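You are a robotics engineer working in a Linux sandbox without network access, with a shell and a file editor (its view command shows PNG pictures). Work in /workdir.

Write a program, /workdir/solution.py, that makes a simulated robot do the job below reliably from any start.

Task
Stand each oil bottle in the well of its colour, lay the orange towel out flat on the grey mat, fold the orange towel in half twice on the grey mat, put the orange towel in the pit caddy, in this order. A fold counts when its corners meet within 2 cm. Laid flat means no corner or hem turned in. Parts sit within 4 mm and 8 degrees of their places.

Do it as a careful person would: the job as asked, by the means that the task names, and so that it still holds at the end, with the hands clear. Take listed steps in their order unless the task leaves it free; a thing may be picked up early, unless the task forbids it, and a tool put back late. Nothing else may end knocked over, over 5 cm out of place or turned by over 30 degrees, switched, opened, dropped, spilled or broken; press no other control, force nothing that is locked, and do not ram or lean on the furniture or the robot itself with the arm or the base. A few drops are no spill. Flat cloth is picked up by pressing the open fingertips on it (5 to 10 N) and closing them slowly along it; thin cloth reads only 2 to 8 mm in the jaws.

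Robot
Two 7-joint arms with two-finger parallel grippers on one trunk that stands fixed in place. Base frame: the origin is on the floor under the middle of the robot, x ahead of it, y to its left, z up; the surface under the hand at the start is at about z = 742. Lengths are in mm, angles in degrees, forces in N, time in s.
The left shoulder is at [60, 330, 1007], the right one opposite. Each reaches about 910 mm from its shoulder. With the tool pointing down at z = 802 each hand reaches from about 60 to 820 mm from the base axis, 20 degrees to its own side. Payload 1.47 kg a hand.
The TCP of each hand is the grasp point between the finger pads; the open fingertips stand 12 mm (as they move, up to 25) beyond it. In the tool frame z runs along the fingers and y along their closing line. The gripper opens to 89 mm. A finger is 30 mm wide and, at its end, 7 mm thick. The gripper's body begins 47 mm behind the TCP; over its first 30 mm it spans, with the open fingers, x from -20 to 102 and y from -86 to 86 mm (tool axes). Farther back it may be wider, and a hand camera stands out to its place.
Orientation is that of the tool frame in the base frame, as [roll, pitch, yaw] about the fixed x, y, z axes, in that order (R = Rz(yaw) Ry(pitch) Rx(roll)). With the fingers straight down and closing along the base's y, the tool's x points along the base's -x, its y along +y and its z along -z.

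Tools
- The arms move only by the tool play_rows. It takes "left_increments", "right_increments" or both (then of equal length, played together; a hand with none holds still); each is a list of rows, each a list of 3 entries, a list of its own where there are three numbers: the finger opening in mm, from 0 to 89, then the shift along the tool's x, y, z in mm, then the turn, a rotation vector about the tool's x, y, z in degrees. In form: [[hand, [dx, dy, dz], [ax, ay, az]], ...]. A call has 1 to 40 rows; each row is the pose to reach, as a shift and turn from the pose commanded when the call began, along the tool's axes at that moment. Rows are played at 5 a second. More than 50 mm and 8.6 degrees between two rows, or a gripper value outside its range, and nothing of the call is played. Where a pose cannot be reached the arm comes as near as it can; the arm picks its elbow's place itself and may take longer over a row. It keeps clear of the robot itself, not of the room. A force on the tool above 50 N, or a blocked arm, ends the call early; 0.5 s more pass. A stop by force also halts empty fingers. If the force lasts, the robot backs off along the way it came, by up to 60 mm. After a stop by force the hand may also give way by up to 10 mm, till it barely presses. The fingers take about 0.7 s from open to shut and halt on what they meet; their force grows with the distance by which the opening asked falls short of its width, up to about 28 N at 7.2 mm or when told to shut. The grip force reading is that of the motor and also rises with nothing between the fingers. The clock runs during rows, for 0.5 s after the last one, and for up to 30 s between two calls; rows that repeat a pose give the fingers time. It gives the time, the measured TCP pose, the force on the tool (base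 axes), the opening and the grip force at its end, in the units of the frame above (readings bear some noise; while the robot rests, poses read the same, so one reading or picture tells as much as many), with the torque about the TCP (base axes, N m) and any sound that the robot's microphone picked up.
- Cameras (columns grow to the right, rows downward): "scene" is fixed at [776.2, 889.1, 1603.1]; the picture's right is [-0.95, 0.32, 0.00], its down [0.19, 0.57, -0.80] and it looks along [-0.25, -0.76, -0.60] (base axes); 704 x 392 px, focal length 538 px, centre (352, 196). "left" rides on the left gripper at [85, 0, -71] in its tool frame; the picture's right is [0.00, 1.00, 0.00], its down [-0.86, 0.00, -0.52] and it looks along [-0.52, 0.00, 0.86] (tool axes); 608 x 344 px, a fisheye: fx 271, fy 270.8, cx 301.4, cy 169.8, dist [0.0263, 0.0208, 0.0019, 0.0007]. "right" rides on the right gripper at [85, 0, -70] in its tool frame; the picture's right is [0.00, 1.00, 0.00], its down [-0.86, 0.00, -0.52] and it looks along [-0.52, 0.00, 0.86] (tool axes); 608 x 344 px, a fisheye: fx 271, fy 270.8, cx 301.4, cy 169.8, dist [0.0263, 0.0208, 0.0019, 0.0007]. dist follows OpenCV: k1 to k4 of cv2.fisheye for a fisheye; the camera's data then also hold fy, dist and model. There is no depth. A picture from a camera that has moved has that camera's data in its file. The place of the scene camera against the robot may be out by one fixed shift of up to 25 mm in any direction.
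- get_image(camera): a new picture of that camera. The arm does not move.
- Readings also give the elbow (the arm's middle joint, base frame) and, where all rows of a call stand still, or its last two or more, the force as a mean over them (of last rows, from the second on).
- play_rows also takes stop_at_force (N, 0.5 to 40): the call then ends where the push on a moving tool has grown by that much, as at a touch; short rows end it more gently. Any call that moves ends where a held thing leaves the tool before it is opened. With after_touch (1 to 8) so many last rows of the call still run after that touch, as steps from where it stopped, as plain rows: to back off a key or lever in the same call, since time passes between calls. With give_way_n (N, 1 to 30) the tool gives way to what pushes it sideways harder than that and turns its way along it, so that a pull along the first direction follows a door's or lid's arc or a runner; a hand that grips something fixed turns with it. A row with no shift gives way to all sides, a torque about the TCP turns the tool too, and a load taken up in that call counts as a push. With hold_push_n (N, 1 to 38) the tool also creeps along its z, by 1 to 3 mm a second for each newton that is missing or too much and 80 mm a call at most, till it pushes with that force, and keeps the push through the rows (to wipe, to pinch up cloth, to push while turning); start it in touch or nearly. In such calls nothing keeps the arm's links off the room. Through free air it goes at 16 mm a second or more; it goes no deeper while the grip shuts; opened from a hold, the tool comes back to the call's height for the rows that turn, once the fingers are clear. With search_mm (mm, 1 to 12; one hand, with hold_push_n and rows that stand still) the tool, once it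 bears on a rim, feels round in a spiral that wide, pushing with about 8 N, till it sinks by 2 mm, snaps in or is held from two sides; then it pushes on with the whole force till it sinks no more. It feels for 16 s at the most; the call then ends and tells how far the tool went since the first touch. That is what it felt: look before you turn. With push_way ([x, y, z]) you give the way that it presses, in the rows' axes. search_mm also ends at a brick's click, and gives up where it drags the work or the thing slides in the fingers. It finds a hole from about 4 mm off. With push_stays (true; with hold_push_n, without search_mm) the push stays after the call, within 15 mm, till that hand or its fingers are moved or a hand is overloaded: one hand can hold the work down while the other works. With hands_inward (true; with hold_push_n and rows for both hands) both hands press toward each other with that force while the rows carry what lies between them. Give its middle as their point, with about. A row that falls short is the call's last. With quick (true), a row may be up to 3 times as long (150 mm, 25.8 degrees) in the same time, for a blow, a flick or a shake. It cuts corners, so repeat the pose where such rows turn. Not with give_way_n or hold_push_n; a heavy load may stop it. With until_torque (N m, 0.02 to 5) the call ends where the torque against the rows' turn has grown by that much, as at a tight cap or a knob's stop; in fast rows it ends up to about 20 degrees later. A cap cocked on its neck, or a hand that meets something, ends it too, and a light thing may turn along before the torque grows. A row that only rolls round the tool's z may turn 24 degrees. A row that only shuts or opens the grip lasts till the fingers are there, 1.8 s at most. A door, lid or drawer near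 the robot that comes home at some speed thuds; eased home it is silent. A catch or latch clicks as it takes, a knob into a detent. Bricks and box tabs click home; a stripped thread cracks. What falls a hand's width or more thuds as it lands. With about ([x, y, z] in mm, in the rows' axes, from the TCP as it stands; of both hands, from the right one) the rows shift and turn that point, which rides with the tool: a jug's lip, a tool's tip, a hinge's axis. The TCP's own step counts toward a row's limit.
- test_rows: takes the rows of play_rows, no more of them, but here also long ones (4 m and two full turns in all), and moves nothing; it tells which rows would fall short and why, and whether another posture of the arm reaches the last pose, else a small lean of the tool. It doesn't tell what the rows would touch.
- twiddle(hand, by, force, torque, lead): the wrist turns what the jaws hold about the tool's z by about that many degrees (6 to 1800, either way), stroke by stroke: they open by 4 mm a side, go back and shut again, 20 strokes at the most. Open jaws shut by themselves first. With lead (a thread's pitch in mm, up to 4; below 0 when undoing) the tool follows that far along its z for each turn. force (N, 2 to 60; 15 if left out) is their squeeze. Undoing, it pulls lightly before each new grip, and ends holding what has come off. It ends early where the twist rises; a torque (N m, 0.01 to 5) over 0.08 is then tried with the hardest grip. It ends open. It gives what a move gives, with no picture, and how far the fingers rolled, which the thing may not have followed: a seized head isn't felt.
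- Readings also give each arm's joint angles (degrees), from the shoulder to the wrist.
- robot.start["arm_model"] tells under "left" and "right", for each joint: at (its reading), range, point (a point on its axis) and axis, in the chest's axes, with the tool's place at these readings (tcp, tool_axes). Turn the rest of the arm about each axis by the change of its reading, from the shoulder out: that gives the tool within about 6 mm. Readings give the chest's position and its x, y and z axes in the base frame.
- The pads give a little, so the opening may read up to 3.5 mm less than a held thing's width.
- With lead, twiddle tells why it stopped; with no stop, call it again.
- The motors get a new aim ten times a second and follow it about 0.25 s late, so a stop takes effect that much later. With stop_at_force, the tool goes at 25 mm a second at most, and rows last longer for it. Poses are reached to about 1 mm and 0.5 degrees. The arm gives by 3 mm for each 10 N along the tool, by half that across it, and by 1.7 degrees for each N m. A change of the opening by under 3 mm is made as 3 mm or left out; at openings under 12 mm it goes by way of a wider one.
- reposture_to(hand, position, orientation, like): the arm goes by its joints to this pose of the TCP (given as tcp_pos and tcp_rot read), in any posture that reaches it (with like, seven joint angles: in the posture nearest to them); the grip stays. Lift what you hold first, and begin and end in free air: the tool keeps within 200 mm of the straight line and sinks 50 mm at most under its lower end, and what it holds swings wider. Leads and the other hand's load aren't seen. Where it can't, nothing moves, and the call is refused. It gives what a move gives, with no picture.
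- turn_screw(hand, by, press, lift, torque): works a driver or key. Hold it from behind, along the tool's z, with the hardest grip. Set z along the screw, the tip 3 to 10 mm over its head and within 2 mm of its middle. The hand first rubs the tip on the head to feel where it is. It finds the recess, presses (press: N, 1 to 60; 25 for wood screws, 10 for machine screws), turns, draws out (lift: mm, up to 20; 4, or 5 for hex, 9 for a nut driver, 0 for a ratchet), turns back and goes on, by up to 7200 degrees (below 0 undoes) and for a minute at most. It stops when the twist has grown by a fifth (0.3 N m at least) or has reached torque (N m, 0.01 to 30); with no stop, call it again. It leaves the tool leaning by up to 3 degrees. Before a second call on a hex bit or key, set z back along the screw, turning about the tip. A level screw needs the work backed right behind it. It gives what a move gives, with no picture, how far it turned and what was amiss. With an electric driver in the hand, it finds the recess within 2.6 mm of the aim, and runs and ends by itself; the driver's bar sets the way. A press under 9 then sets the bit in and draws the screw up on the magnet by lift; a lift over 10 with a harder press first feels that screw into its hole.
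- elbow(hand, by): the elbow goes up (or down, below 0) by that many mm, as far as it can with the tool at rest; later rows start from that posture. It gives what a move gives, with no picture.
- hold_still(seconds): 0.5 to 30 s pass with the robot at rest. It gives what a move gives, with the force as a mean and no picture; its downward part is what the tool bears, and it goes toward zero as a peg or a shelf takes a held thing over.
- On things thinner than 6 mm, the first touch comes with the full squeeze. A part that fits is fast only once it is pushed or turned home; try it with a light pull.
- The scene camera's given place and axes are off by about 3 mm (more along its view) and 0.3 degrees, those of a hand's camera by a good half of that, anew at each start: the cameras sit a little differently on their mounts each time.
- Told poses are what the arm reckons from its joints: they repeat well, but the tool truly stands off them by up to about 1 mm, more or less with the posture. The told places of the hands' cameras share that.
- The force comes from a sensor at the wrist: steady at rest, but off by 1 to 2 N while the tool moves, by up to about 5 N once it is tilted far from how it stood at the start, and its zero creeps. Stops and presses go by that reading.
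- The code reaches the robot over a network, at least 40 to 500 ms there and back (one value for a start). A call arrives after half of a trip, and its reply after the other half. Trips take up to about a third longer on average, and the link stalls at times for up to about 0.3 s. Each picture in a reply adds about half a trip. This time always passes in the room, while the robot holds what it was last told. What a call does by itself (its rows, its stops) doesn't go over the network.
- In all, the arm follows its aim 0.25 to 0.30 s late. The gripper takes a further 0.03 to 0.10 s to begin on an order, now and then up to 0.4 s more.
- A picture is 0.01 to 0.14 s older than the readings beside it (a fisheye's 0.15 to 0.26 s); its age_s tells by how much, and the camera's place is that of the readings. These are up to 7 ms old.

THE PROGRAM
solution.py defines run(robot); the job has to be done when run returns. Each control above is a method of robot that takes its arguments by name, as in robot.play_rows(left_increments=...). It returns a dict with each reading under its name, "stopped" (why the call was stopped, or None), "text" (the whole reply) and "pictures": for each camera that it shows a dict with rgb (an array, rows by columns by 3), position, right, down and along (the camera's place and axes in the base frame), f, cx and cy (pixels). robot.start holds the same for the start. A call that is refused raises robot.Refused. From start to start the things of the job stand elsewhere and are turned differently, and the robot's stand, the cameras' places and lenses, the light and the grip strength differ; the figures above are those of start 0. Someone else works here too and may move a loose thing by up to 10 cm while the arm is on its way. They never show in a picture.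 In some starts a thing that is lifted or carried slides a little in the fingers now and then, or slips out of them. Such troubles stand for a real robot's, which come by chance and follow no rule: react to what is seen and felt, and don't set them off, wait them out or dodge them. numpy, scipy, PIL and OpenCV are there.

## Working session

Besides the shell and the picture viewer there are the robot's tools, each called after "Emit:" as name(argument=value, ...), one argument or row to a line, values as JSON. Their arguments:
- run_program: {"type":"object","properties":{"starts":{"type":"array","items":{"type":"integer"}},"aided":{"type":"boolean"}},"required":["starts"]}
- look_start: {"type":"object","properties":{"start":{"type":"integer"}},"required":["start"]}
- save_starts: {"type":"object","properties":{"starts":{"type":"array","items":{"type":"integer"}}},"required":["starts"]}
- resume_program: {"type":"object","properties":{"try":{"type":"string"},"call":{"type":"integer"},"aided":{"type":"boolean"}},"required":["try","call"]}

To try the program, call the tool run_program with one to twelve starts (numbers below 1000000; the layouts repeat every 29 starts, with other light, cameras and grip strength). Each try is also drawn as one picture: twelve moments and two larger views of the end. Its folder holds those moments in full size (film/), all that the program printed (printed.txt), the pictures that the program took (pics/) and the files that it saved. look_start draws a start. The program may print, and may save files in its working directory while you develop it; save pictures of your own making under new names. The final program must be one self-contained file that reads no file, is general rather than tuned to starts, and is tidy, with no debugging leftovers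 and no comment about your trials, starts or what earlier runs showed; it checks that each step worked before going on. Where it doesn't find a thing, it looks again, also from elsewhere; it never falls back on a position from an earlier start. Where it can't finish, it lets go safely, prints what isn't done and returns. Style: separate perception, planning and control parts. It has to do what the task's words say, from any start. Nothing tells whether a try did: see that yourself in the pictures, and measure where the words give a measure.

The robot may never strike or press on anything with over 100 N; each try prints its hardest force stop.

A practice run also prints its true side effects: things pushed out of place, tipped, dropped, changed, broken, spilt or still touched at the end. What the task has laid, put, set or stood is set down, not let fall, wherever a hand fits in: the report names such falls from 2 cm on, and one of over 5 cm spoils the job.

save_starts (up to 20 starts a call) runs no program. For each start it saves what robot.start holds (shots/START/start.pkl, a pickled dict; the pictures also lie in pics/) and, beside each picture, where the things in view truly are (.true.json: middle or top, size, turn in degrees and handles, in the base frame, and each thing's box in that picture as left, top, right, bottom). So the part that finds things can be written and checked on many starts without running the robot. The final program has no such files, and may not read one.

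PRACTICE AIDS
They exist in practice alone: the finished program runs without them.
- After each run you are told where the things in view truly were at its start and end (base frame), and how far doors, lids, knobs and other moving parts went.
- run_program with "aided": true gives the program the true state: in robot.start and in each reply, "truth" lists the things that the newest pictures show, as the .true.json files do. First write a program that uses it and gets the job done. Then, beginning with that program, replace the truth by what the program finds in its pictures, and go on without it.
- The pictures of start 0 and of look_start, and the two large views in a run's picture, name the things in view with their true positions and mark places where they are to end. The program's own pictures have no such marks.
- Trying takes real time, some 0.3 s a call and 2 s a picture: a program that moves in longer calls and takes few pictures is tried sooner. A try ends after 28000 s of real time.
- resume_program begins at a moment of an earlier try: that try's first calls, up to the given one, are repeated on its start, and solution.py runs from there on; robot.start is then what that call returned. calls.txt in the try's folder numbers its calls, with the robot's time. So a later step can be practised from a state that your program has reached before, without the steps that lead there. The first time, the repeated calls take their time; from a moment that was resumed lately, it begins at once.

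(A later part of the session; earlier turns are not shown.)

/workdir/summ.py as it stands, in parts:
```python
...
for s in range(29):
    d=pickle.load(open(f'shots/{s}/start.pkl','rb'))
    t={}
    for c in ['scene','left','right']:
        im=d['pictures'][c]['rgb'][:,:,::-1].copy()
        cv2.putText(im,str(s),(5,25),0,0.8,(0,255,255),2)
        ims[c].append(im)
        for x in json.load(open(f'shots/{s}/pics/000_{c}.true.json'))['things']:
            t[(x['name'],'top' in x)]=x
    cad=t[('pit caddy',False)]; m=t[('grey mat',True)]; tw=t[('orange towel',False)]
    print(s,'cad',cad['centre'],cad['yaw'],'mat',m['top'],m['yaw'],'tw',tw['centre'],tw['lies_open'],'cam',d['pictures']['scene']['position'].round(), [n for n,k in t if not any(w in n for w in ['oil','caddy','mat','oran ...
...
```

View /workdir/pics/m_scene_0.png

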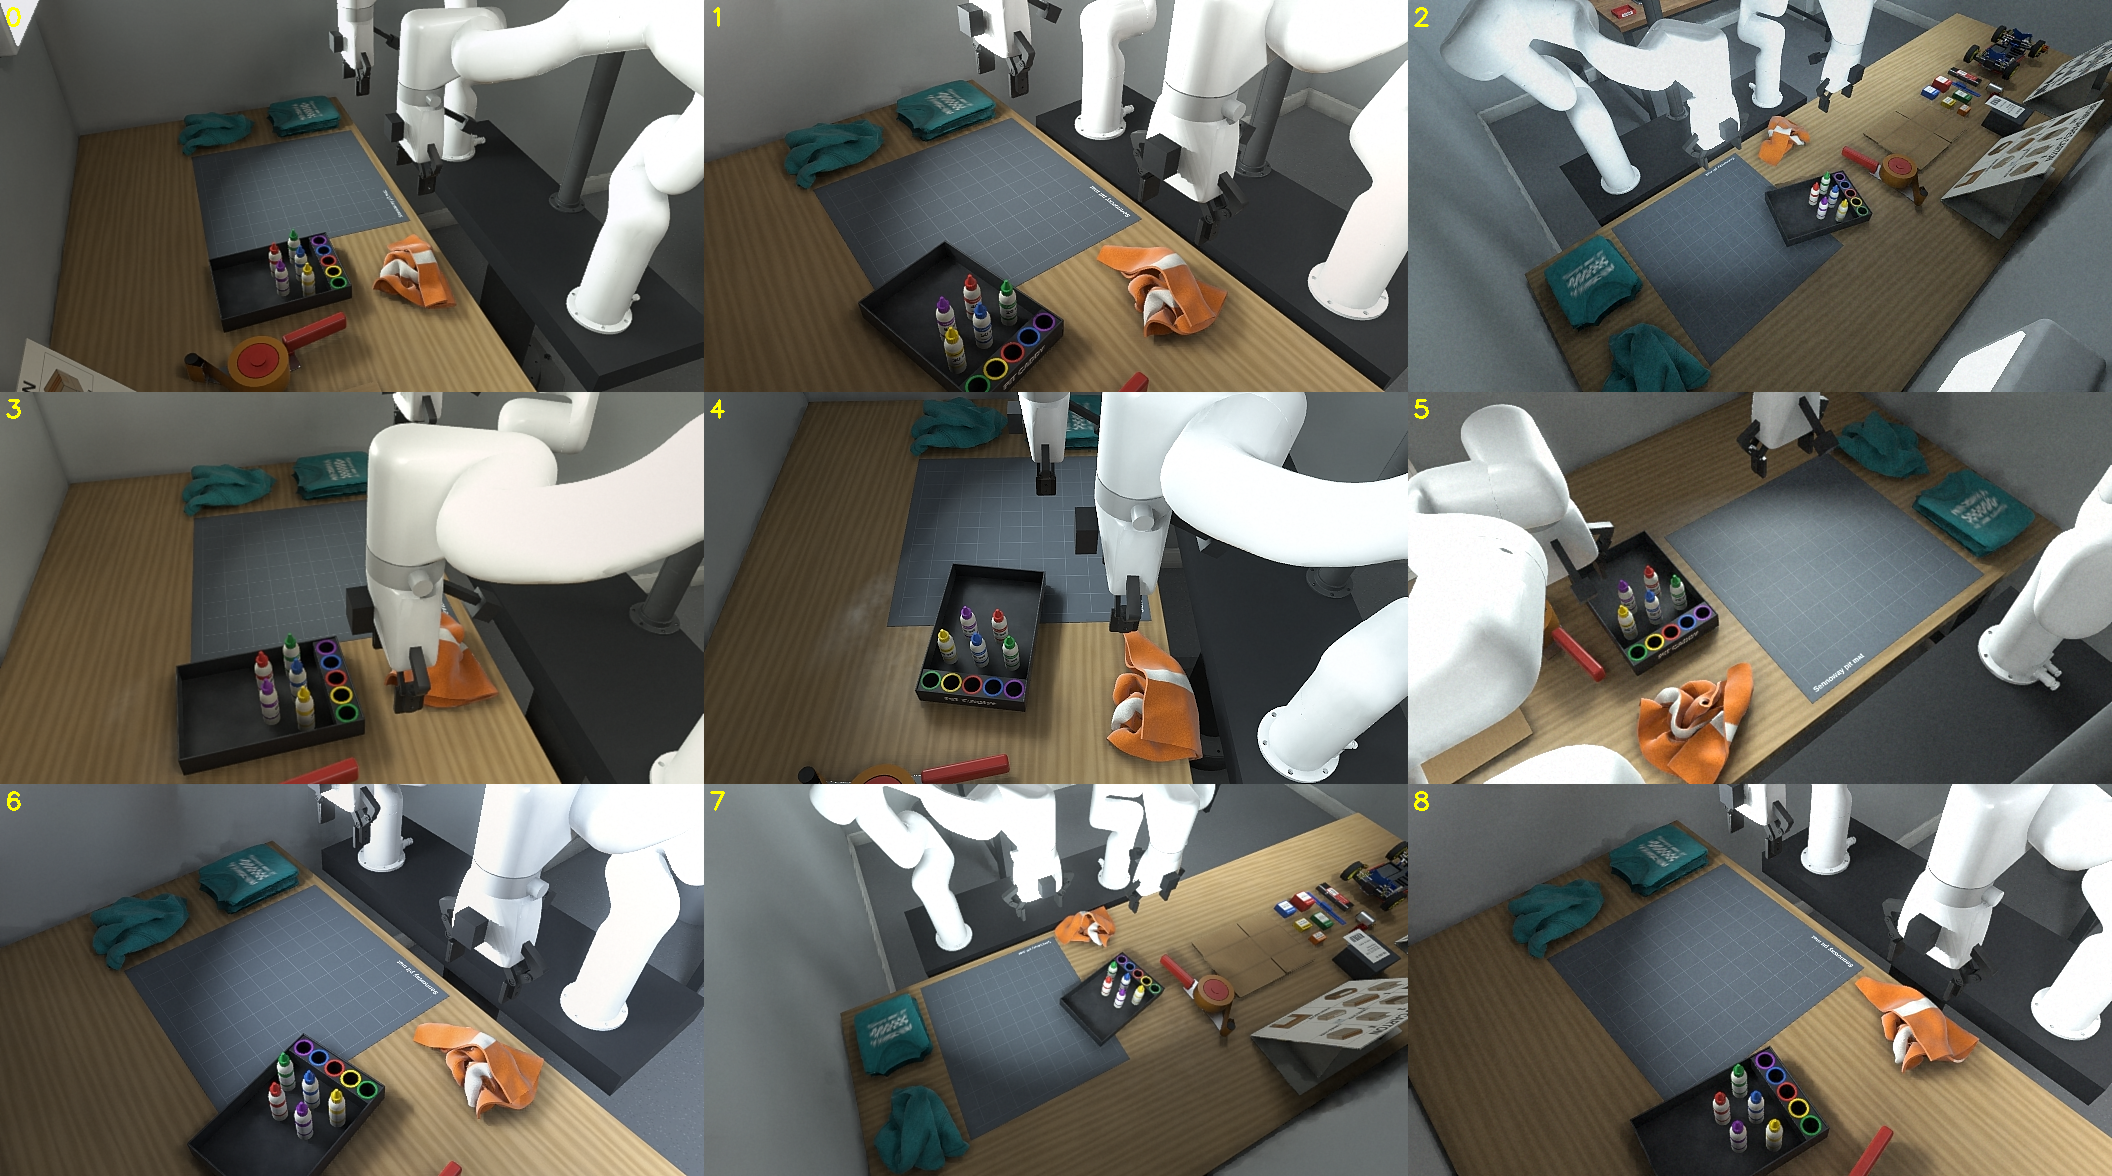

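View /workdir/pics/m_left_0.png

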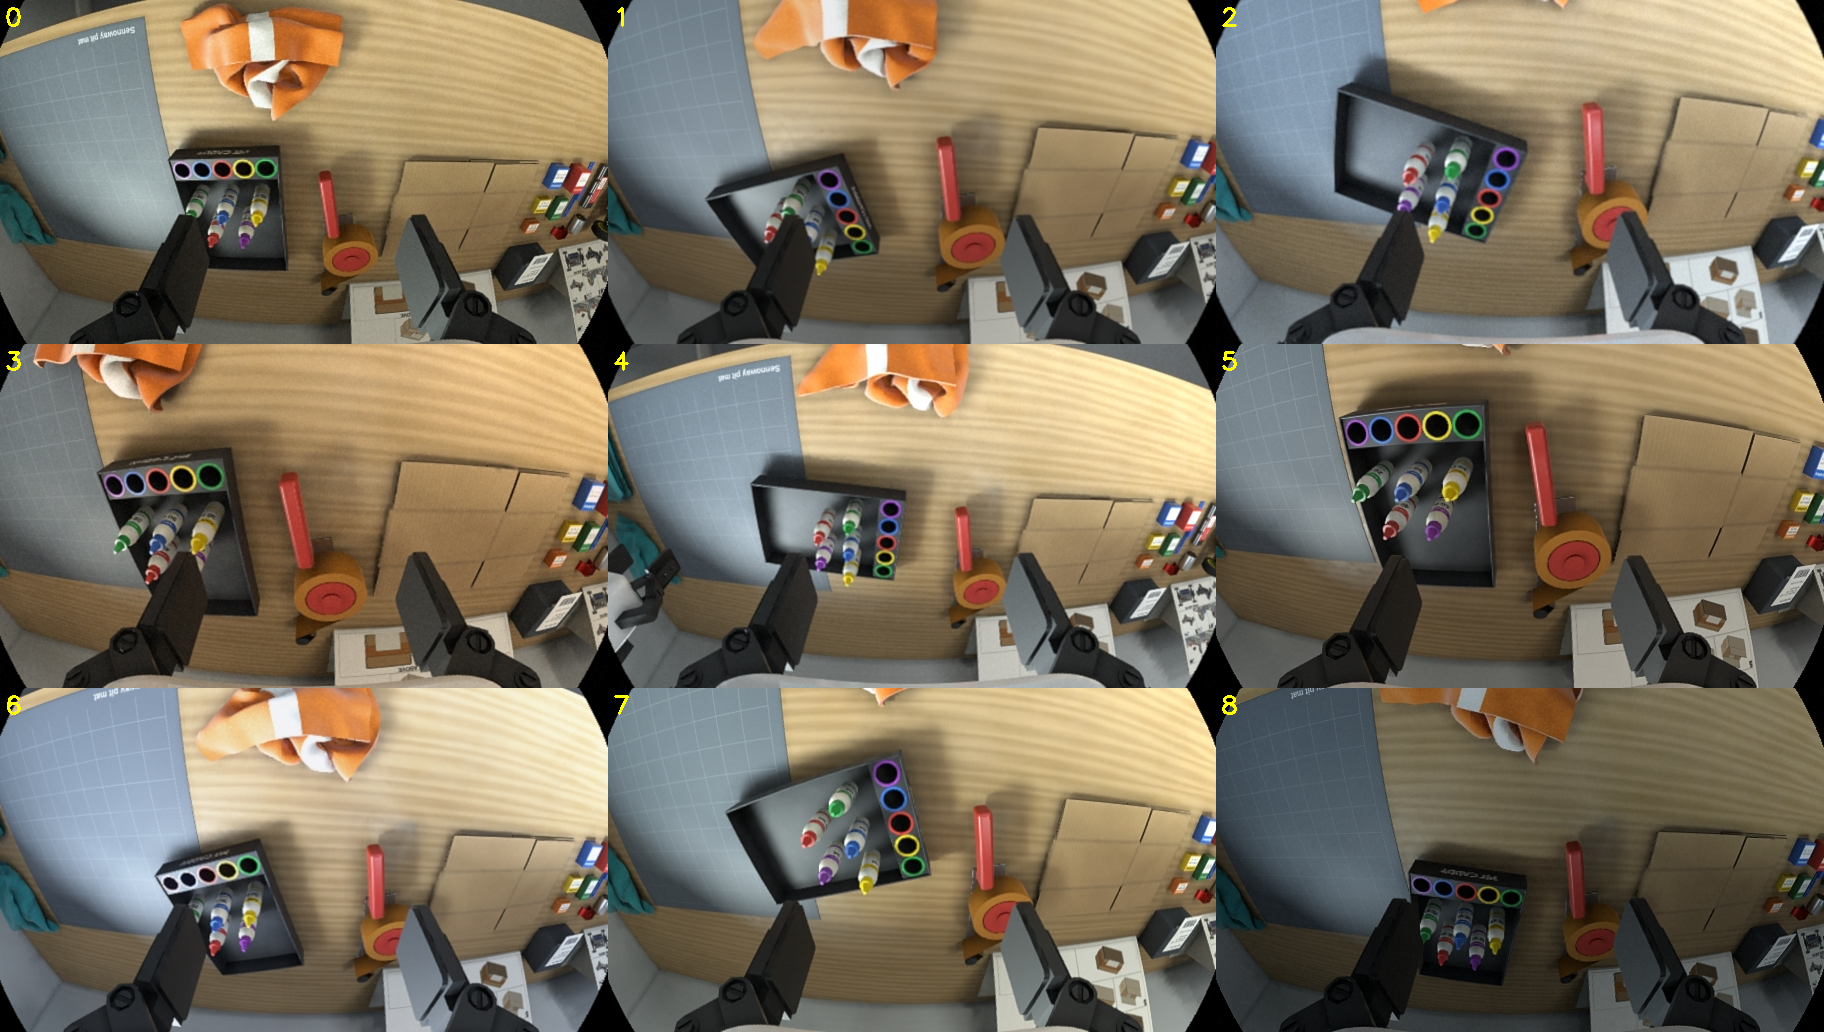

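```bash
cd /workdir; cat > geo.py <<'E'
import numpy as np, cv2
def project(cam,P):
    P=np.asarray(P,float); d=P-np.asarray(cam['position'])
    x=d@np.asarray(cam['right']); y=d@np.asarray(cam['down']); z=d@np.asarray(cam['along'])
    if cam.get('model')=='fisheye':
        r=np.hypot(x,y); th=np.arctan2(r,z); k=cam['dist']; t2=th*th
        td=th*(1+t2*(k[0]+t2*(k[1]+t2*(k[2]+t2*k[3]))))
        s=td/np.maximum(r,1e-9)
        return np.stack([cam['cx']+cam['f']*x*s,cam['cy']+cam['fy']*y*s],-1)
    return np.stack([cam['cx']+cam['f']*x/z,cam['cy']+cam['f']*y/z],-1)
def rays(cam,uv):
    uv=np.asarray(uv,float)
    a=(uv[...,0]-cam['cx'])/cam['f']; b=(uv[...,1]-cam['cy'])/cam.get('fy',cam['f'])
    if cam.get('model')=='fisheye':
        td=np.hypot(a,b); th=td.copy(); k=cam['dist']
        for _ in range(8):
            t2=th*th
            f=th*(1+t2*(k[0]+t2*(k[1]+t2*(k[2]+t2*k[3]))))-td
            df=1+t2*(3*k[0]+t2*(5*k[1]+t2*(7*k[2]+t2*9*k[3])))
            th=th-f/df
        s=np.sin(th)/np.maximum(td,1e-9); x,y,z=a*s,b*s,np.cos(th)
    else:
        n=np.sqrt(a*a+b*b+1); x,y,z=a/n,b/n,1/n
    return x[...,None]*np.asarray(cam['right'])+y[...,None]*np.asarray(cam['down'])+z[...,None]*np.asarray(cam['along'])
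def on_plane(cam,uv,z):
    r=rays(cam,uv); p=np.asarray(cam['position'])
    return p+r*((z-p[2])/r[...,2])[...,None]
def topview(cam,x0,x1,y0,y1,z,res=1.0):
    # up = +x, left=+y
    xs=np.arange(x1,x0,-res); ys=np.arange(y1,y0,-res)
    X,Y=np.meshgrid(xs,ys,indexing='ij')
    uv=project(cam,np.stack([X,Y,np.full_like(X,z)],-1)).astype(np.float32)
    return cv2.remap(cam['rgb'],uv[...,0],uv[...,1],cv2.INTER_CUBIC)
E
cat > top.py <<'E'
import json,pickle,numpy as np,cv2
from geo import *
ims=[]
for s in range(29):
    d=pickle.load(open(f'shots/{s}/start.pkl','rb'))
    t={}
    for c in ['scene','left','right']:
        for x in json.load(open(f'shots/{s}/pics/000_{c}.true.json'))['things']:
            t[(x['name'],'top' in x)]=x
    m=t[('grey mat',True)]['top']
    im=topview(d['pictures']['scene'],m[0]-350,m[0]+400,m[1]-450,m[1]+700,742,3)[:,:,::-1].copy()
    cv2.putText(im,str(s),(5,25),0,0.8,(0,255,255),2)
    ims.append(im)
ims.append(np.zeros_like(ims[0]))
cv2.imwrite('pics/tops.png',np.vstack([np.hstack(ims[i:i+5]) for i in range(0,30,5)]))
E
python3 top.py
```

```text
(no output)
```

View /workdir/pics/tops.png

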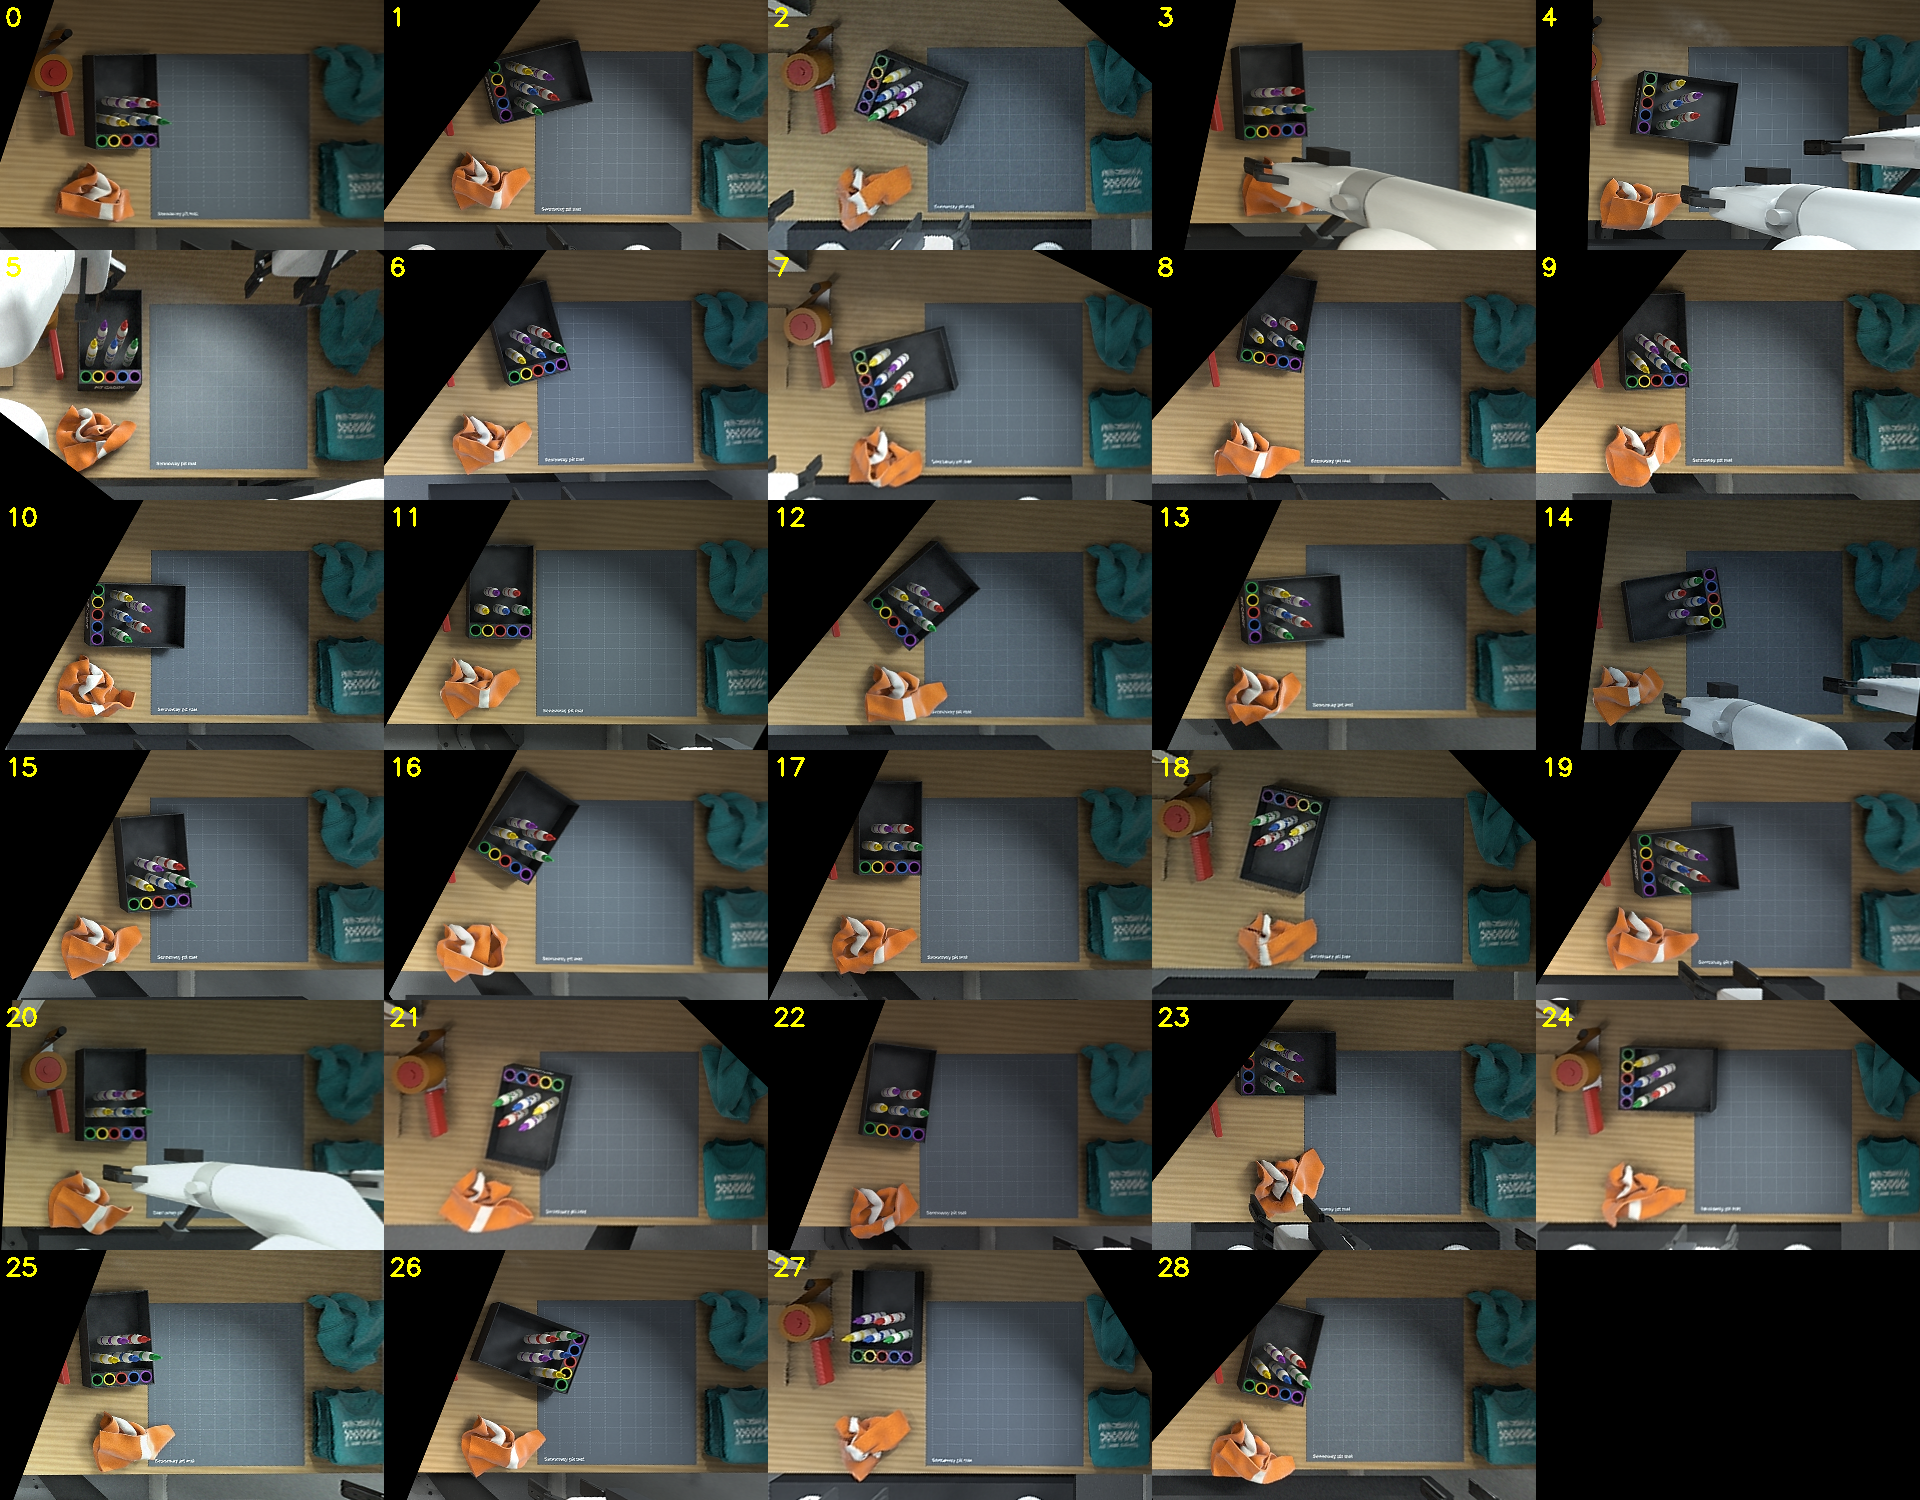

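```bash
mkdir -p /workdir/dev; cd /workdir; cat > dev/ctl0.py <<'E'
import numpy as np, cv2, pickle, time
from scipy.spatial.transform import Rotation as Rot, Slerp
HANDS=('left','right')
def unit(v):
    v=np.asarray(v,float); return v/np.linalg.norm(v)
def down(yaw=180.0, lean=0.0, toward=0.0):
    """tool pointing down, tool x at compass yaw; fingers leaned by lean toward compass direction"""
    R=Rot.from_euler('xyz',[180,0,yaw],degrees=True)
    t=np.radians(toward)
    return Rot.from_rotvec(np.radians(lean)*np.array([np.sin(t),-np.cos(t),0]))*R
class Bot:
    def __init__(s,robot):
        s.r=robot; s.last=robot.start; s.pos={}; s.rot={}; s.grip={}
        for h in HANDS: s.sync(h); s.grip[h]=min(89,round(s.last[h+'_gripper_width']))
        s.n=0
    def meas(s,h): return np.array(s.last[h+'_tcp_pos'],float),Rot.from_euler('xyz',s.last[h+'_tcp_rot'],degrees=True)
    def sync(s,h): s.pos[h],s.rot[h]=s.meas(h)
    def rows(s,h,poses):
        inv=s.rot[h].inv()
        return [[float(g),inv.apply(p-s.pos[h]).tolist(),(inv*R).as_rotvec(degrees=True).tolist()] for p,R,g in poses]
    def play(s,paths,**kw):
        n=max(len(p) for p in paths.values())
        paths={h:p+[p[-1]]*(n-len(p)) for h,p in paths.items()}
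        for i in range(0,n,40):
            part={h:p[i:i+40] for h,p in paths.items()}
            t=time.time()
            s.last=s.r.play_rows(**{h+'_increments':s.rows(h,p) for h,p in part.items()},**kw)
            for h,p in part.items():
                s.pos[h],s.rot[h],s.grip[h]=p[-1]
                mp,mr=s.meas(h)
                e=np.linalg.norm(mp-s.pos[h]); 
                print(f"  t={s.last['time']} {h} at {mp.round(1)} err {(mp-s.pos[h]).round(1)} rot err {np.degrees((mr.inv()*s.rot[h]).magnitude()):.1f} F {s.last[h+'_force']} w {s.last[h+'_gripper_width']} gf {s.last[h+'_grasp_force']} q {s.last[h+'_joint angles']} stop {s.last['stopped']}")
                if s.last['stopped'] or e>6 or 'hold_push_n' in kw: s.sync(h)
            if s.last['stopped']: break
        return s.last
    def line(s,start,p=None,R=None,g=None,step=40,turn=8,n=None):
        p0,R0,g0=start
        p=p0 if p is None else np.array(p,float); R=R0 if R is None else R; g=g0 if g is None else g
        rv=(R0.inv()*R).as_rotvec()
        if n is None: n=int(max(1,np.ceil(np.linalg.norm(p-p0)/step),np.ceil(np.degrees(np.linalg.norm(rv))/turn)))
        return [(p0+(p-p0)*k/n,R0*Rot.from_rotvec(rv*k/n),g0+(g-g0)*k/n) for k in range(1,n+1)]
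    def cur(s,h): return (s.pos[h],s.rot[h],s.grip[h])
    def go(s,h,p=None,R=None,g=None,step=40,n=None,**kw):
        return s.play({h:s.line(s.cur(h),p,R,g,step,n=n)},**kw)
    def via(s,h,wps,step=40):
        out=[]; c=s.cur(h)
        for w in wps:
            out+=s.line(c,*w,step=step); c=out[-1]
        return out
    def pic(s,cam,name=None):
        r=s.r.get_image(camera=cam); p=r['pictures'][cam]
        s.n+=1
        pickle.dump({'pic':p,'truth':r.get('truth'),'read':{k:v for k,v in s.last.items() if k!='pictures'}},open(f'v_{name or s.n}_{cam}.pkl','wb'))
        for t in r.get('truth') or []:
            if isinstance(t,dict) and t.get('name')=='orange towel': print('  towel',t)
        return p
E
cat > dev/e1.py <<'E'
def run(robot):
    b=Bot(robot)
    print(robot.start.get('truth'))
    r=b.go('left',[560,60,960]); print(r['text']); print(r.keys(), r['pictures'].keys())
    b.pic('left','caddy1')
    r=b.go('left',[600,47,900]); b.pic('left','caddy2')
    b.go('left',[420,120,950]); b.pic('left','towel1')
    b.go('left',[420,120,950],down(180,25,180)); b.pic('left','towel2')
    r=robot.test_rows(left_increments=b.rows('left',[(np.array([650,-200,760.]),down(),80)])); print(r)
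    r=robot.get_image(camera='scene'); print(r['text'],r.keys())
    # grab the towel
    b.go('left',[420,120,950],down())
    b.go('left',[420,10,800],down(),50)
    r=b.go('left',[405,15,740],step=5,stop_at_force=5); print(r['text'])
    r=b.go('left',g=0,n=10,hold_push_n=7); print(r['text'])
    b.pic('left','grab')
    b.go('left',[405,15,1150],step=30)
    b.pic('left','hang'); b.pic('scene','hang'); b.pic('right','hang')
E
cat dev/ctl0.py dev/e1.py > solution.py
```

```text
(no output)
```

Emit:
run_program(
  starts=[0],
  aided=true,
)

```text
start 0: the program ran to its end; ended at 21 s after 19 calls; force stops 0; side effects: pit towel is still touched; picture: runs/003_start0/film.png
truly, at the start (base frame, mm): pit caddy middle [676.0, 47.0, 760.0], turned -89.0 degrees; green capped oil middle [625.0, -11.0, 791.0], turned -89.0 degrees; yellow capped oil middle [622.0, 101.0, 791.0], turned -89.0 degrees; red capped oil middle [674.0, 19.0, 791.0], turned -89.0 degrees; blue capped oil middle [624.0, 45.0, 791.0], turned -89.0 degrees; purple capped oil middle [673.0, 75.0, 791.0], turned -89.0 degrees; orange towel middle [386.0, 120.0, 760.0], its own corners [[385.0, 91.0, 743.0], [489.0, 131.0, 750.0], [405.0, 220.0, 757.0], [407.0, 7.0, 743.0]], 27% lying open; grey mat top [565.0, -305.0, 741.0], turned 90.0 degrees; pit caddy top [696.0, 47.0, 744.0], turned 91.0 degrees; brown spares carton right bottom flap middle [599.0, 415.0, 744.0], turned to -0.0 degrees (shut 90.0, open 0.0); red tape gun middle [724.0, 252.0, 769.0], turned 10.0 degrees
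truly, at the end (base frame, mm): pit caddy middle [676.0, 47.0, 760.0], turned -89.0 degrees; green capped oil middle [625.0, -11.0, 791.0], turned -89.0 degrees; yellow capped oil middle [622.0, 101.0, 791.0], turned -89.0 degrees; red capped oil middle [674.0, 19.0, 791.0], turned -89.0 degrees; blue capped oil middle [624.0, 45.0, 791.0], turned -89.0 degrees; purple capped oil middle [673.0, 75.0, 791.0], turned -89.0 degrees; orange towel middle [380.0, 28.0, 896.0], its own corners [[417.0, -24.0, 765.0], [426.0, 104.0, 743.0], [356.0, -56.0, 914.0], [379.0, 1.0, 1132.0]], 17% lying open; grey mat top [565.0, -305.0, 741.0], turned 90.0 degrees; pit caddy top [696.0, 47.0, 744.0], turned 91.0 degrees
truly, parts that move: brown spares carton right bottom flap turns from 90 (shut) to 0 (open) degrees: -0 at the start, -0 to -0 on the way, -0 at the end; brown spares carton right wall turns from 90 (shut) to 0 (open) degrees: 2 at the start, 2 to 2 on the way, 2 at the end; brown spares carton back bottom flap turns from 90 (shut) to 0 (open) degrees: 0 at the start, 0 to 0 on the way, 0 at the end; brown spares carton back wall turns from 90 (shut) to 0 (open) degrees: 178 at the start, 178 to 178 on the way, 178 at the end; brown spares carton right top flap turns from 90 (shut) to 0 (open) degrees: -0 at the start, -0 to -0 on the way, -0 at the end
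ed by as much as was asked; the commanded pose now lies on the row's line, as far along as the tool got
  t=16.5 left at [412.8  12.9 768.2] err [-0.1  0.3  1.2] rot err 0.3 F [0.1, 2.0, 6.7] w 2.5 gf 27.6 q [48.5, 20.3, -6.4, 127.7, 3.4, 32.2, -140.2] stop None
time: 16.5
left_tcp_pos: [412.8, 12.9, 768.2]
left_tcp_rot: [179.7, 0.3, -179.8]
left_force: [0.1, 2.0, 6.7]
left_mean force: [-0.02, 2.21, 7.17]
left_moment: [0.1, 0.08, -0.03]
left_gripper_width: 2.5
left_grasp_force: 27.6
left_joint angles: [48.5, 20.3, -6.4, 127.7, 3.4, 32.2, -140.2]
left_elbow: [164.0, 220.9, 1263.9]
right_tcp_pos: [414.9, -204.9, 1074.8]
right_tcp_rot: [179.9, 0.0, -180.0]
right_force: [0.2, 0.1, 0.0]
right_mean force: [0.14, 0.07, -0.04]
right_moment: [-0.01, 0.03, -0.01]
right_gripper_width: 88.8
right_grasp_force: 0.1
right_joint angles: [79.9, -32.0, -45.6, 118.1, -22.3, 85.7, -139.3]
right_elbow: [75.0, -458.9, 1274.8]
left joints allow a turn about the tool's z of: [80.0, -350.0]
chest position: [-0.2, 0.1, 1006.8]
chest axes: [[1.0, 0.0, 0.0001], [0.0, 1.0, 0.0], [-0.0001, 0.0, 1.0]]
  towel {'name': 'orange towel', 'centre': [389.0, 113.0, 758.0], 'corners': [[326.0, 1.0, 750.0], [384.0, -2.0, 748.0], [495.0, 129.0, 751.0], [336.0, 221.0, 747.0]], 'top_z': 796.0, 'own_corners': [[388.0, 73.0, 743.0], [495.0, 129.0, 751.0], [402.0, 218.0, 755.0], [394.0, 8.0, 742.0]], 'lies_open': 0.28}
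  t=20.0 left at [ 405.4   16.8 1145.9] err [ 0.4  1.8 -4.1] rot err 0.5 F [-0.1, -0.3, -1.0] w 2.5 gf 27.4 q [45.8, -0.1, -3.6, 87.5, -0.1, 92.8, -137.7] stop None
  towel {'name': 'orange towel', 'centre': [375.0, 25.0, 896.0], 'corners': [[313.0, -8.0, 746.0], [375.0, -70.0, 771.0], [426.0, 104.0, 743.0], [391.0, 134.0, 743.0]], 'top_z': 1133.0, 'own_corners': [[375.0, -70.0, 771.0], [426.0, 104.0, 743.0], [341.0, -50.0, 917.0], [378.0, 1.0, 1133.0]], 'lies_open': 0.18}
  towel {'name': 'orange towel', 'centre': [383.0, 27.0, 896.0], 'corners': [[323.0, 3.0, 743.0], [368.0, -69.0, 916.0], [455.0, 53.0, 829.0], [391.0, 134.0, 743.0]], 'top_z': 1132.0, 'own_corners': [[416.0, -47.0, 768.0], [426.0, 104.0, 743.0], [368.0, -69.0, 916.0], [379.0, 1.0, 1132.0]], 'lies_open': 0.18}
  towel {'name': 'orange towel', 'centre': [381.0, 29.0, 896.0], 'corners': [[330.0, -11.0, 747.0], [423.0, -46.0, 896.0], [426.0, 104.0, 743.0], [391.0, 134.0, 743.0]], 'top_z': 1132.0, 'own_corners': [[420.0, -21.0, 766.0], [426.0, 104.0, 743.0], [367.0, -61.0, 913.0], [379.0, 1.0, 1132.0]], 'lies_open': 0.18}
```

```bash
cd /workdir; ls
```

```text
dev
geo.py
pics
runs
shots
solution.py
start0
summ.py
top.py
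```

```bash
cd /workdir/runs/003_start0; ls -R; cat calls.txt; cut -c1-400 printed.txt | grep -v "^right_\|^chest" | head -90
```

```text
.:
calls.txt
film
film.png
pics
printed.txt
solution.py
v_caddy1_left.pkl
v_caddy2_left.pkl
v_grab_left.pkl
v_hang_left.pkl
v_hang_right.pkl
v_hang_scene.pkl
v_towel1_left.pkl
v_towel2_left.pkl

./film:
00_0s.png
01_5s.png
02_5s.png
03_8s.png
04_8s.png
05_13s.png
06_13s.png
07_20s.png
08_20s.png
09_20s.png
10_20s.png
11_21s.png

./pics:
000_left.json
000_left.png
000_right.json
000_right.png
000_scene.json
000_scene.png
002_left.json
002_left.png
004_left.json
004_left.png
007_left.json
007_left.png
009_left.json
009_left.png
011_scene.json
011_scene.png
017_left.json
017_left.png
020_left.json
020_left.png
021_scene.json
021_scene.png
022_right.json
022_right.png
1 1.8 s play_rows
2 2.0 s get_image
3 3.1 s play_rows
4 3.3 s get_image
5 5.4 s play_rows
6 5.6 s get_image
7 7.1 s play_rows
8 7.3 s get_image
9 7.5 s test_rows
10 7.7 s get_image
11 9.2 s play_rows
12 10.9 s play_rows
13 13.4 s play_rows
14 16.5 s play_rows
15 16.6 s get_image
16 20.0 s play_rows
17 20.3 s get_image
18 20.5 s get_image
19 20.7 s get_image
[{'name': 'pit caddy', 'centre': [676.0, 47.0, 760.0], 'size': [184.0, 274.0, 40.0], 'yaw': -89.0, 'tilt': 0, 'foot_top_z': [740.0, 780.0]}, {'name': 'green capped oil', 'centre': [625.0, -11.0, 791.0], 'size': [26.0, 26.0, 95.0], 'yaw': -89.0, 'tilt': 0, 'foot_top_z': [744.0, 839.0]}, {'name': 'yellow capped oil', 'centre': [622.0, 101.0, 791.0], 'size': [26.0, 26.0, 95.0], 'yaw': -89.0, 'tilt': 
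  t=1.8 left at [560.1  59.4 960. ] err [ 0.1 -0.6  0. ] rot err 0.2 F [0.1, 0.0, 0.4] w 88.8 gf 0.1 q [38.8, 19.8, -12.3, 93.0, 4.5, 67.7, -154.4] stop None
time: 1.8
left_tcp_pos: [560.1, 59.4, 960.0]
left_tcp_rot: [180.0, -0.1, -179.8]
left_force: [0.1, 0.0, 0.4]
left_moment: [0.0, 0.01, 0.0]
left_gripper_width: 88.8
left_grasp_force: 0.1
left_joint angles: [38.8, 19.8, -12.3, 93.0, 4.5, 67.7, -154.4]
left_elbow: [182.1, 246.1, 1265.0]
left joints allow a turn about the tool's z of: [20.0, -360.0]
dict_keys(['stopped', 'text', 'time', 'left_tcp_pos', 'left_tcp_rot', 'left_force', 'left_moment', 'left_gripper_width', 'left_grasp_force', 'left_joint angles', 'left_elbow', 'right_tcp_pos', 'right_tcp_rot', 'right_force', 'right_moment', 'right_gripper_width', 'right_grasp_force', 'right_joint angles', 'right_elbow', "left joints allow a turn about the tool's z of", 'chest position', 'chest axe
  towel {'name': 'orange towel', 'centre': [386.0, 120.0, 760.0], 'corners': [[333.0, 3.0, 753.0], [407.0, 7.0, 743.0], [489.0, 131.0, 750.0], [336.0, 226.0, 743.0]], 'top_z': 803.0, 'own_corners': [[385.0, 91.0, 743.0], [489.0, 131.0, 750.0], [405.0, 220.0, 757.0], [407.0, 7.0, 743.0]], 'lies_open': 0.27}
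  t=3.1 left at [600.   46.7 901. ] err [ 0.  -0.3  1. ] rot err 0.0 F [0.2, -0.3, 1.1] w 88.8 gf 0.0 q [36.1, 30.7, -10.9, 86.5, 6.3, 63.3, -156.0] stop None
  towel {'name': 'orange towel', 'centre': [386.0, 120.0, 760.0], 'corners': [[333.0, 3.0, 753.0], [407.0, 7.0, 743.0], [489.0, 131.0, 750.0], [336.0, 226.0, 743.0]], 'top_z': 803.0, 'own_corners': [[385.0, 91.0, 743.0], [489.0, 131.0, 750.0], [405.0, 220.0, 757.0], [407.0, 7.0, 743.0]], 'lies_open': 0.27}
  t=5.4 left at [419.8 119.5 950.2] err [-0.2 -0.5  0.2] rot err 0.1 F [0.1, -0.1, -0.2] w 88.8 gf 0.0 q [39.5, -9.1, -8.8, 129.7, -1.6, 59.2, -148.3] stop None
  towel {'name': 'orange towel', 'centre': [386.0, 120.0, 760.0], 'corners': [[333.0, 3.0, 753.0], [407.0, 7.0, 743.0], [489.0, 131.0, 750.0], [336.0, 226.0, 743.0]], 'top_z': 803.0, 'own_corners': [[385.0, 91.0, 743.0], [489.0, 131.0, 750.0], [405.0, 220.0, 757.0], [407.0, 7.0, 743.0]], 'lies_open': 0.27}
  t=7.1 left at [419.9 119.3 950.4] err [-0.1 -0.7  0.4] rot err 0.3 F [0.2, -0.4, 0.1] w 88.8 gf 0.1 q [36.1, 9.4, -12.3, 107.4, 11.5, 86.7, -159.4] stop None
  towel {'name': 'orange towel', 'centre': [386.0, 120.0, 760.0], 'corners': [[333.0, 3.0, 753.0], [407.0, 7.0, 743.0], [489.0, 131.0, 750.0], [336.0, 226.0, 743.0]], 'top_z': 803.0, 'own_corners': [[385.0, 91.0, 743.0], [489.0, 131.0, 750.0], [405.0, 220.0, 757.0], [407.0, 7.0, 743.0]], 'lies_open': 0.27}
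{'stopped': None, 'text': 'left hand would fall short: row 1 (row 1: the arm is stretched; short by 102.0 mm and 6.0 degrees; no clear posture reaches the last pose from here)', 'left hand would fall short': 'row 1 (row 1: the arm is stretched; short by 102.0 mm and 6.0 degrees; no clear posture reaches the last pose from here)', 'truth': [{'name': 'pit caddy', 'centre': [676.0, 47.0, 760.0], 'siz
taken dict_keys(['stopped', 'text', 'taken', 'truth', 'pictures'])
  t=9.2 left at [419.8 119.9 950.3] err [-0.2 -0.1  0.3] rot err 0.2 F [0.1, -0.2, 0.1] w 88.8 gf 0.0 q [39.1, -9.0, -8.4, 129.6, -1.7, 59.4, -148.3] stop None
  t=10.9 left at [419.9   9.6 799.8] err [-0.1 -0.4 -0.2] rot err 0.1 F [0.2, 0.3, -0.5] w 50.5 gf 0.1 q [49.1, 17.2, -7.5, 125.5, 3.5, 37.5, -140.8] stop None
  t=13.4 left at [412.9  12.6 767. ] err [ 7.9 -2.4 27. ] rot err 0.3 F [-0.1, 0.1, 2.1] w 50.5 gf 0.2 q [48.5, 20.6, -6.4, 127.4, 3.8, 32.3, -140.6] stop stopped in row 9 (left hand): the force on the tool changed by as much as was asked; the commanded pose now lies on the row's line, as far along as the tool got
time: 13.4
left_tcp_pos: [412.9, 12.6, 767.0]
left_tcp_rot: [179.7, 0.1, 180.0]
left_force: [-0.1, 0.1, 2.1]
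left_moment: [0.09, 0.02, 0.0]
left_gripper_width: 50.5
left_grasp_force: 0.2
left_joint angles: [48.5, 20.6, -6.4, 127.4, 3.8, 32.3, -140.6]
left_elbow: [165.0, 220.1, 1263.0]
left joints allow a turn about the tool's z of: [80.0, -350.0]
stopped in row 9 (left hand): the force on the tool changed by as much as was asked; the commanded pose now lies on the row's line, as far along as the tool got
  t=16.5 left at [412.8  12.9 768.2] err [-0.1  0.3  1.2] rot err 0.3 F [0.1, 2.0, 6.7] w 2.5 gf 27.6 q [48.5, 20.3, -6.4, 127.7, 3.4, 32.2, -140.2] stop None
time: 16.5
left_tcp_pos: [412.8, 12.9, 768.2]
left_tcp_rot: [179.7, 0.3, -179.8]
left_force: [0.1, 2.0, 6.7]
left_mean force: [-0.02, 2.21, 7.17]
left_moment: [0.1, 0.08, -0.03]
left_gripper_width: 2.5
left_grasp_force: 27.6
left_joint angles: [48.5, 20.3, -6.4, 127.7, 3.4, 32.2, -140.2]
left_elbow: [164.0, 220.9, 1263.9]
left joints allow a turn about the tool's z of: [80.0, -350.0]
  towel {'name': 'orange towel', 'centre': [389.0, 113.0, 758.0], 'corners': [[326.0, 1.0, 750.0], [384.0, -2.0, 748.0], [495.0, 129.0, 751.0], [336.0, 221.0, 747.0]], 'top_z': 796.0, 'own_corners': [[388.0, 73.0, 743.0], [495.0, 129.0, 751.0], [402.0, 218.0, 755.0], [394.0, 8.0, 742.0]], 'lies_open': 0.28}
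  t=20.0 left at [ 405.4   16.8 1145.9] err [ 0.4  1.8 -4.1] rot err 0.5 F [-0.1, -0.3, -1.0] w 2.5 gf 27.4 q [45.8, -0.1, -3.6, 87.5, -0.1, 92.8, -137.7] stop None
  towel {'name': 'orange towel', 'centre': [375.0, 25.0, 896.0], 'corners': [[313.0, -8.0, 746.0], [375.0, -70.0, 771.0], [426.0, 104.0, 743.0], [391.0, 134.0, 743.0]], 'top_z': 1133.0, 'own_corners': [[375.0, -70.0, 771.0], [426.0, 104.0, 743.0], [341.0, -50.0, 917.0], [378.0, 1.0, 1133.0]], 'lies_open': 0.18}
  towel {'name': 'orange towel', 'centre': [383.0, 27.0, 896.0], 'corners': [[323.0, 3.0, 743.0], [368.0, -69.0, 916.0], [455.0, 53.0, 829.0], [391.0, 134.0, 743.0]], 'top_z': 1132.0, 'own_corners': [[416.0, -47.0, 768.0], [426.0, 104.0, 743.0], [368.0, -69.0, 916.0], [379.0, 1.0, 1132.0]], 'lies_open': 0.18}
  towel {'name': 'orange towel', 'centre': [381.0, 29.0, 896.0], 'corners': [[330.0, -11.0, 747.0], [423.0, -46.0, 896.0], [426.0, 104.0, 743.0], [391.0, 134.0, 743.0]], 'top_z': 1132.0, 'own_corners': [[420.0, -21.0, 766.0], [426.0, 104.0, 743.0], [367.0, -61.0, 913.0], [379.0, 1.0, 1132.0]], 'lies_open': 0.18}
```

View /workdir/runs/003_start0/film.png

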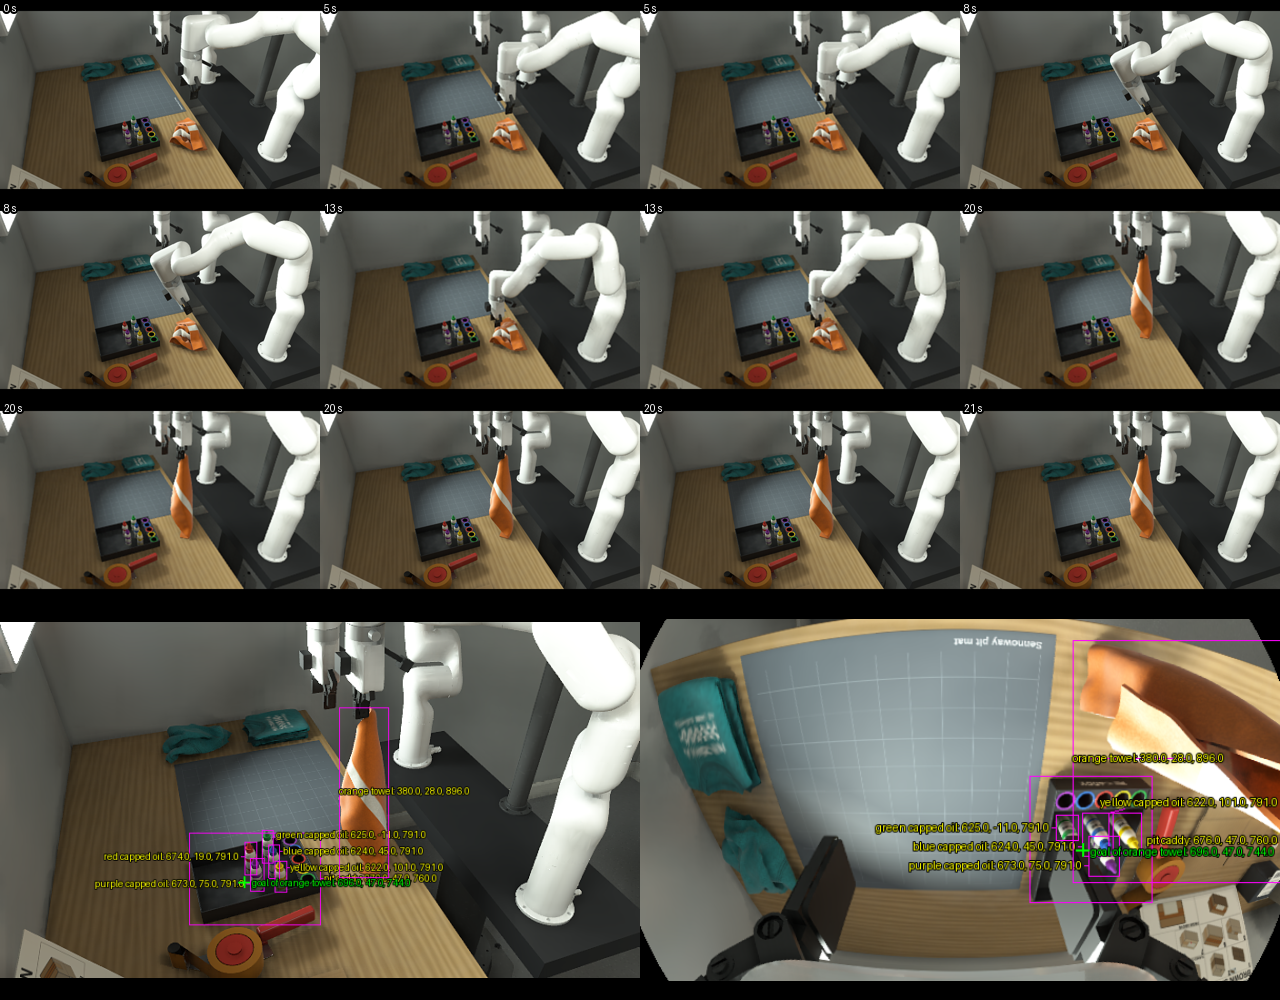

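```bash
cd /workdir; cat > mont.py <<'E'
import sys,cv2,numpy as np
def mont(ims,cols,out,scale=1.0):
    h=max(i.shape[0] for i in ims); w=max(i.shape[1] for i in ims)
    l=[]
    for i in ims:
        c=np.zeros((h,w,3),np.uint8); c[:i.shape[0],:i.shape[1]]=i; l.append(c)
    while len(l)%cols: l.append(np.zeros((h,w,3),np.uint8))
    m=np.vstack([np.hstack(l[i:i+cols]) for i in range(0,len(l),cols)])
    if scale!=1: m=cv2.resize(m,None,fx=scale,fy=scale,interpolation=cv2.INTER_CUBIC if scale>1 else cv2.INTER_AREA)
    cv2.imwrite(out,m)
if __name__=='__main__':
    cols=int(sys.argv[1]); sc=float(sys.argv[2]); ims=[]
    for f in sys.argv[3:]:
        im=cv2.imread(f); cv2.putText(im,f.split('/')[-1][:-4],(5,18),0,0.55,(0,255,255),1,cv2.LINE_AA); ims.append(im)
    mont(ims,cols,'/workdir/pics/m.png',sc)
E
python3 mont.py 2 1.4 runs/003_start0/pics/0{02,04,07,09,17,20}_left.png
```

```text
(no output)
```

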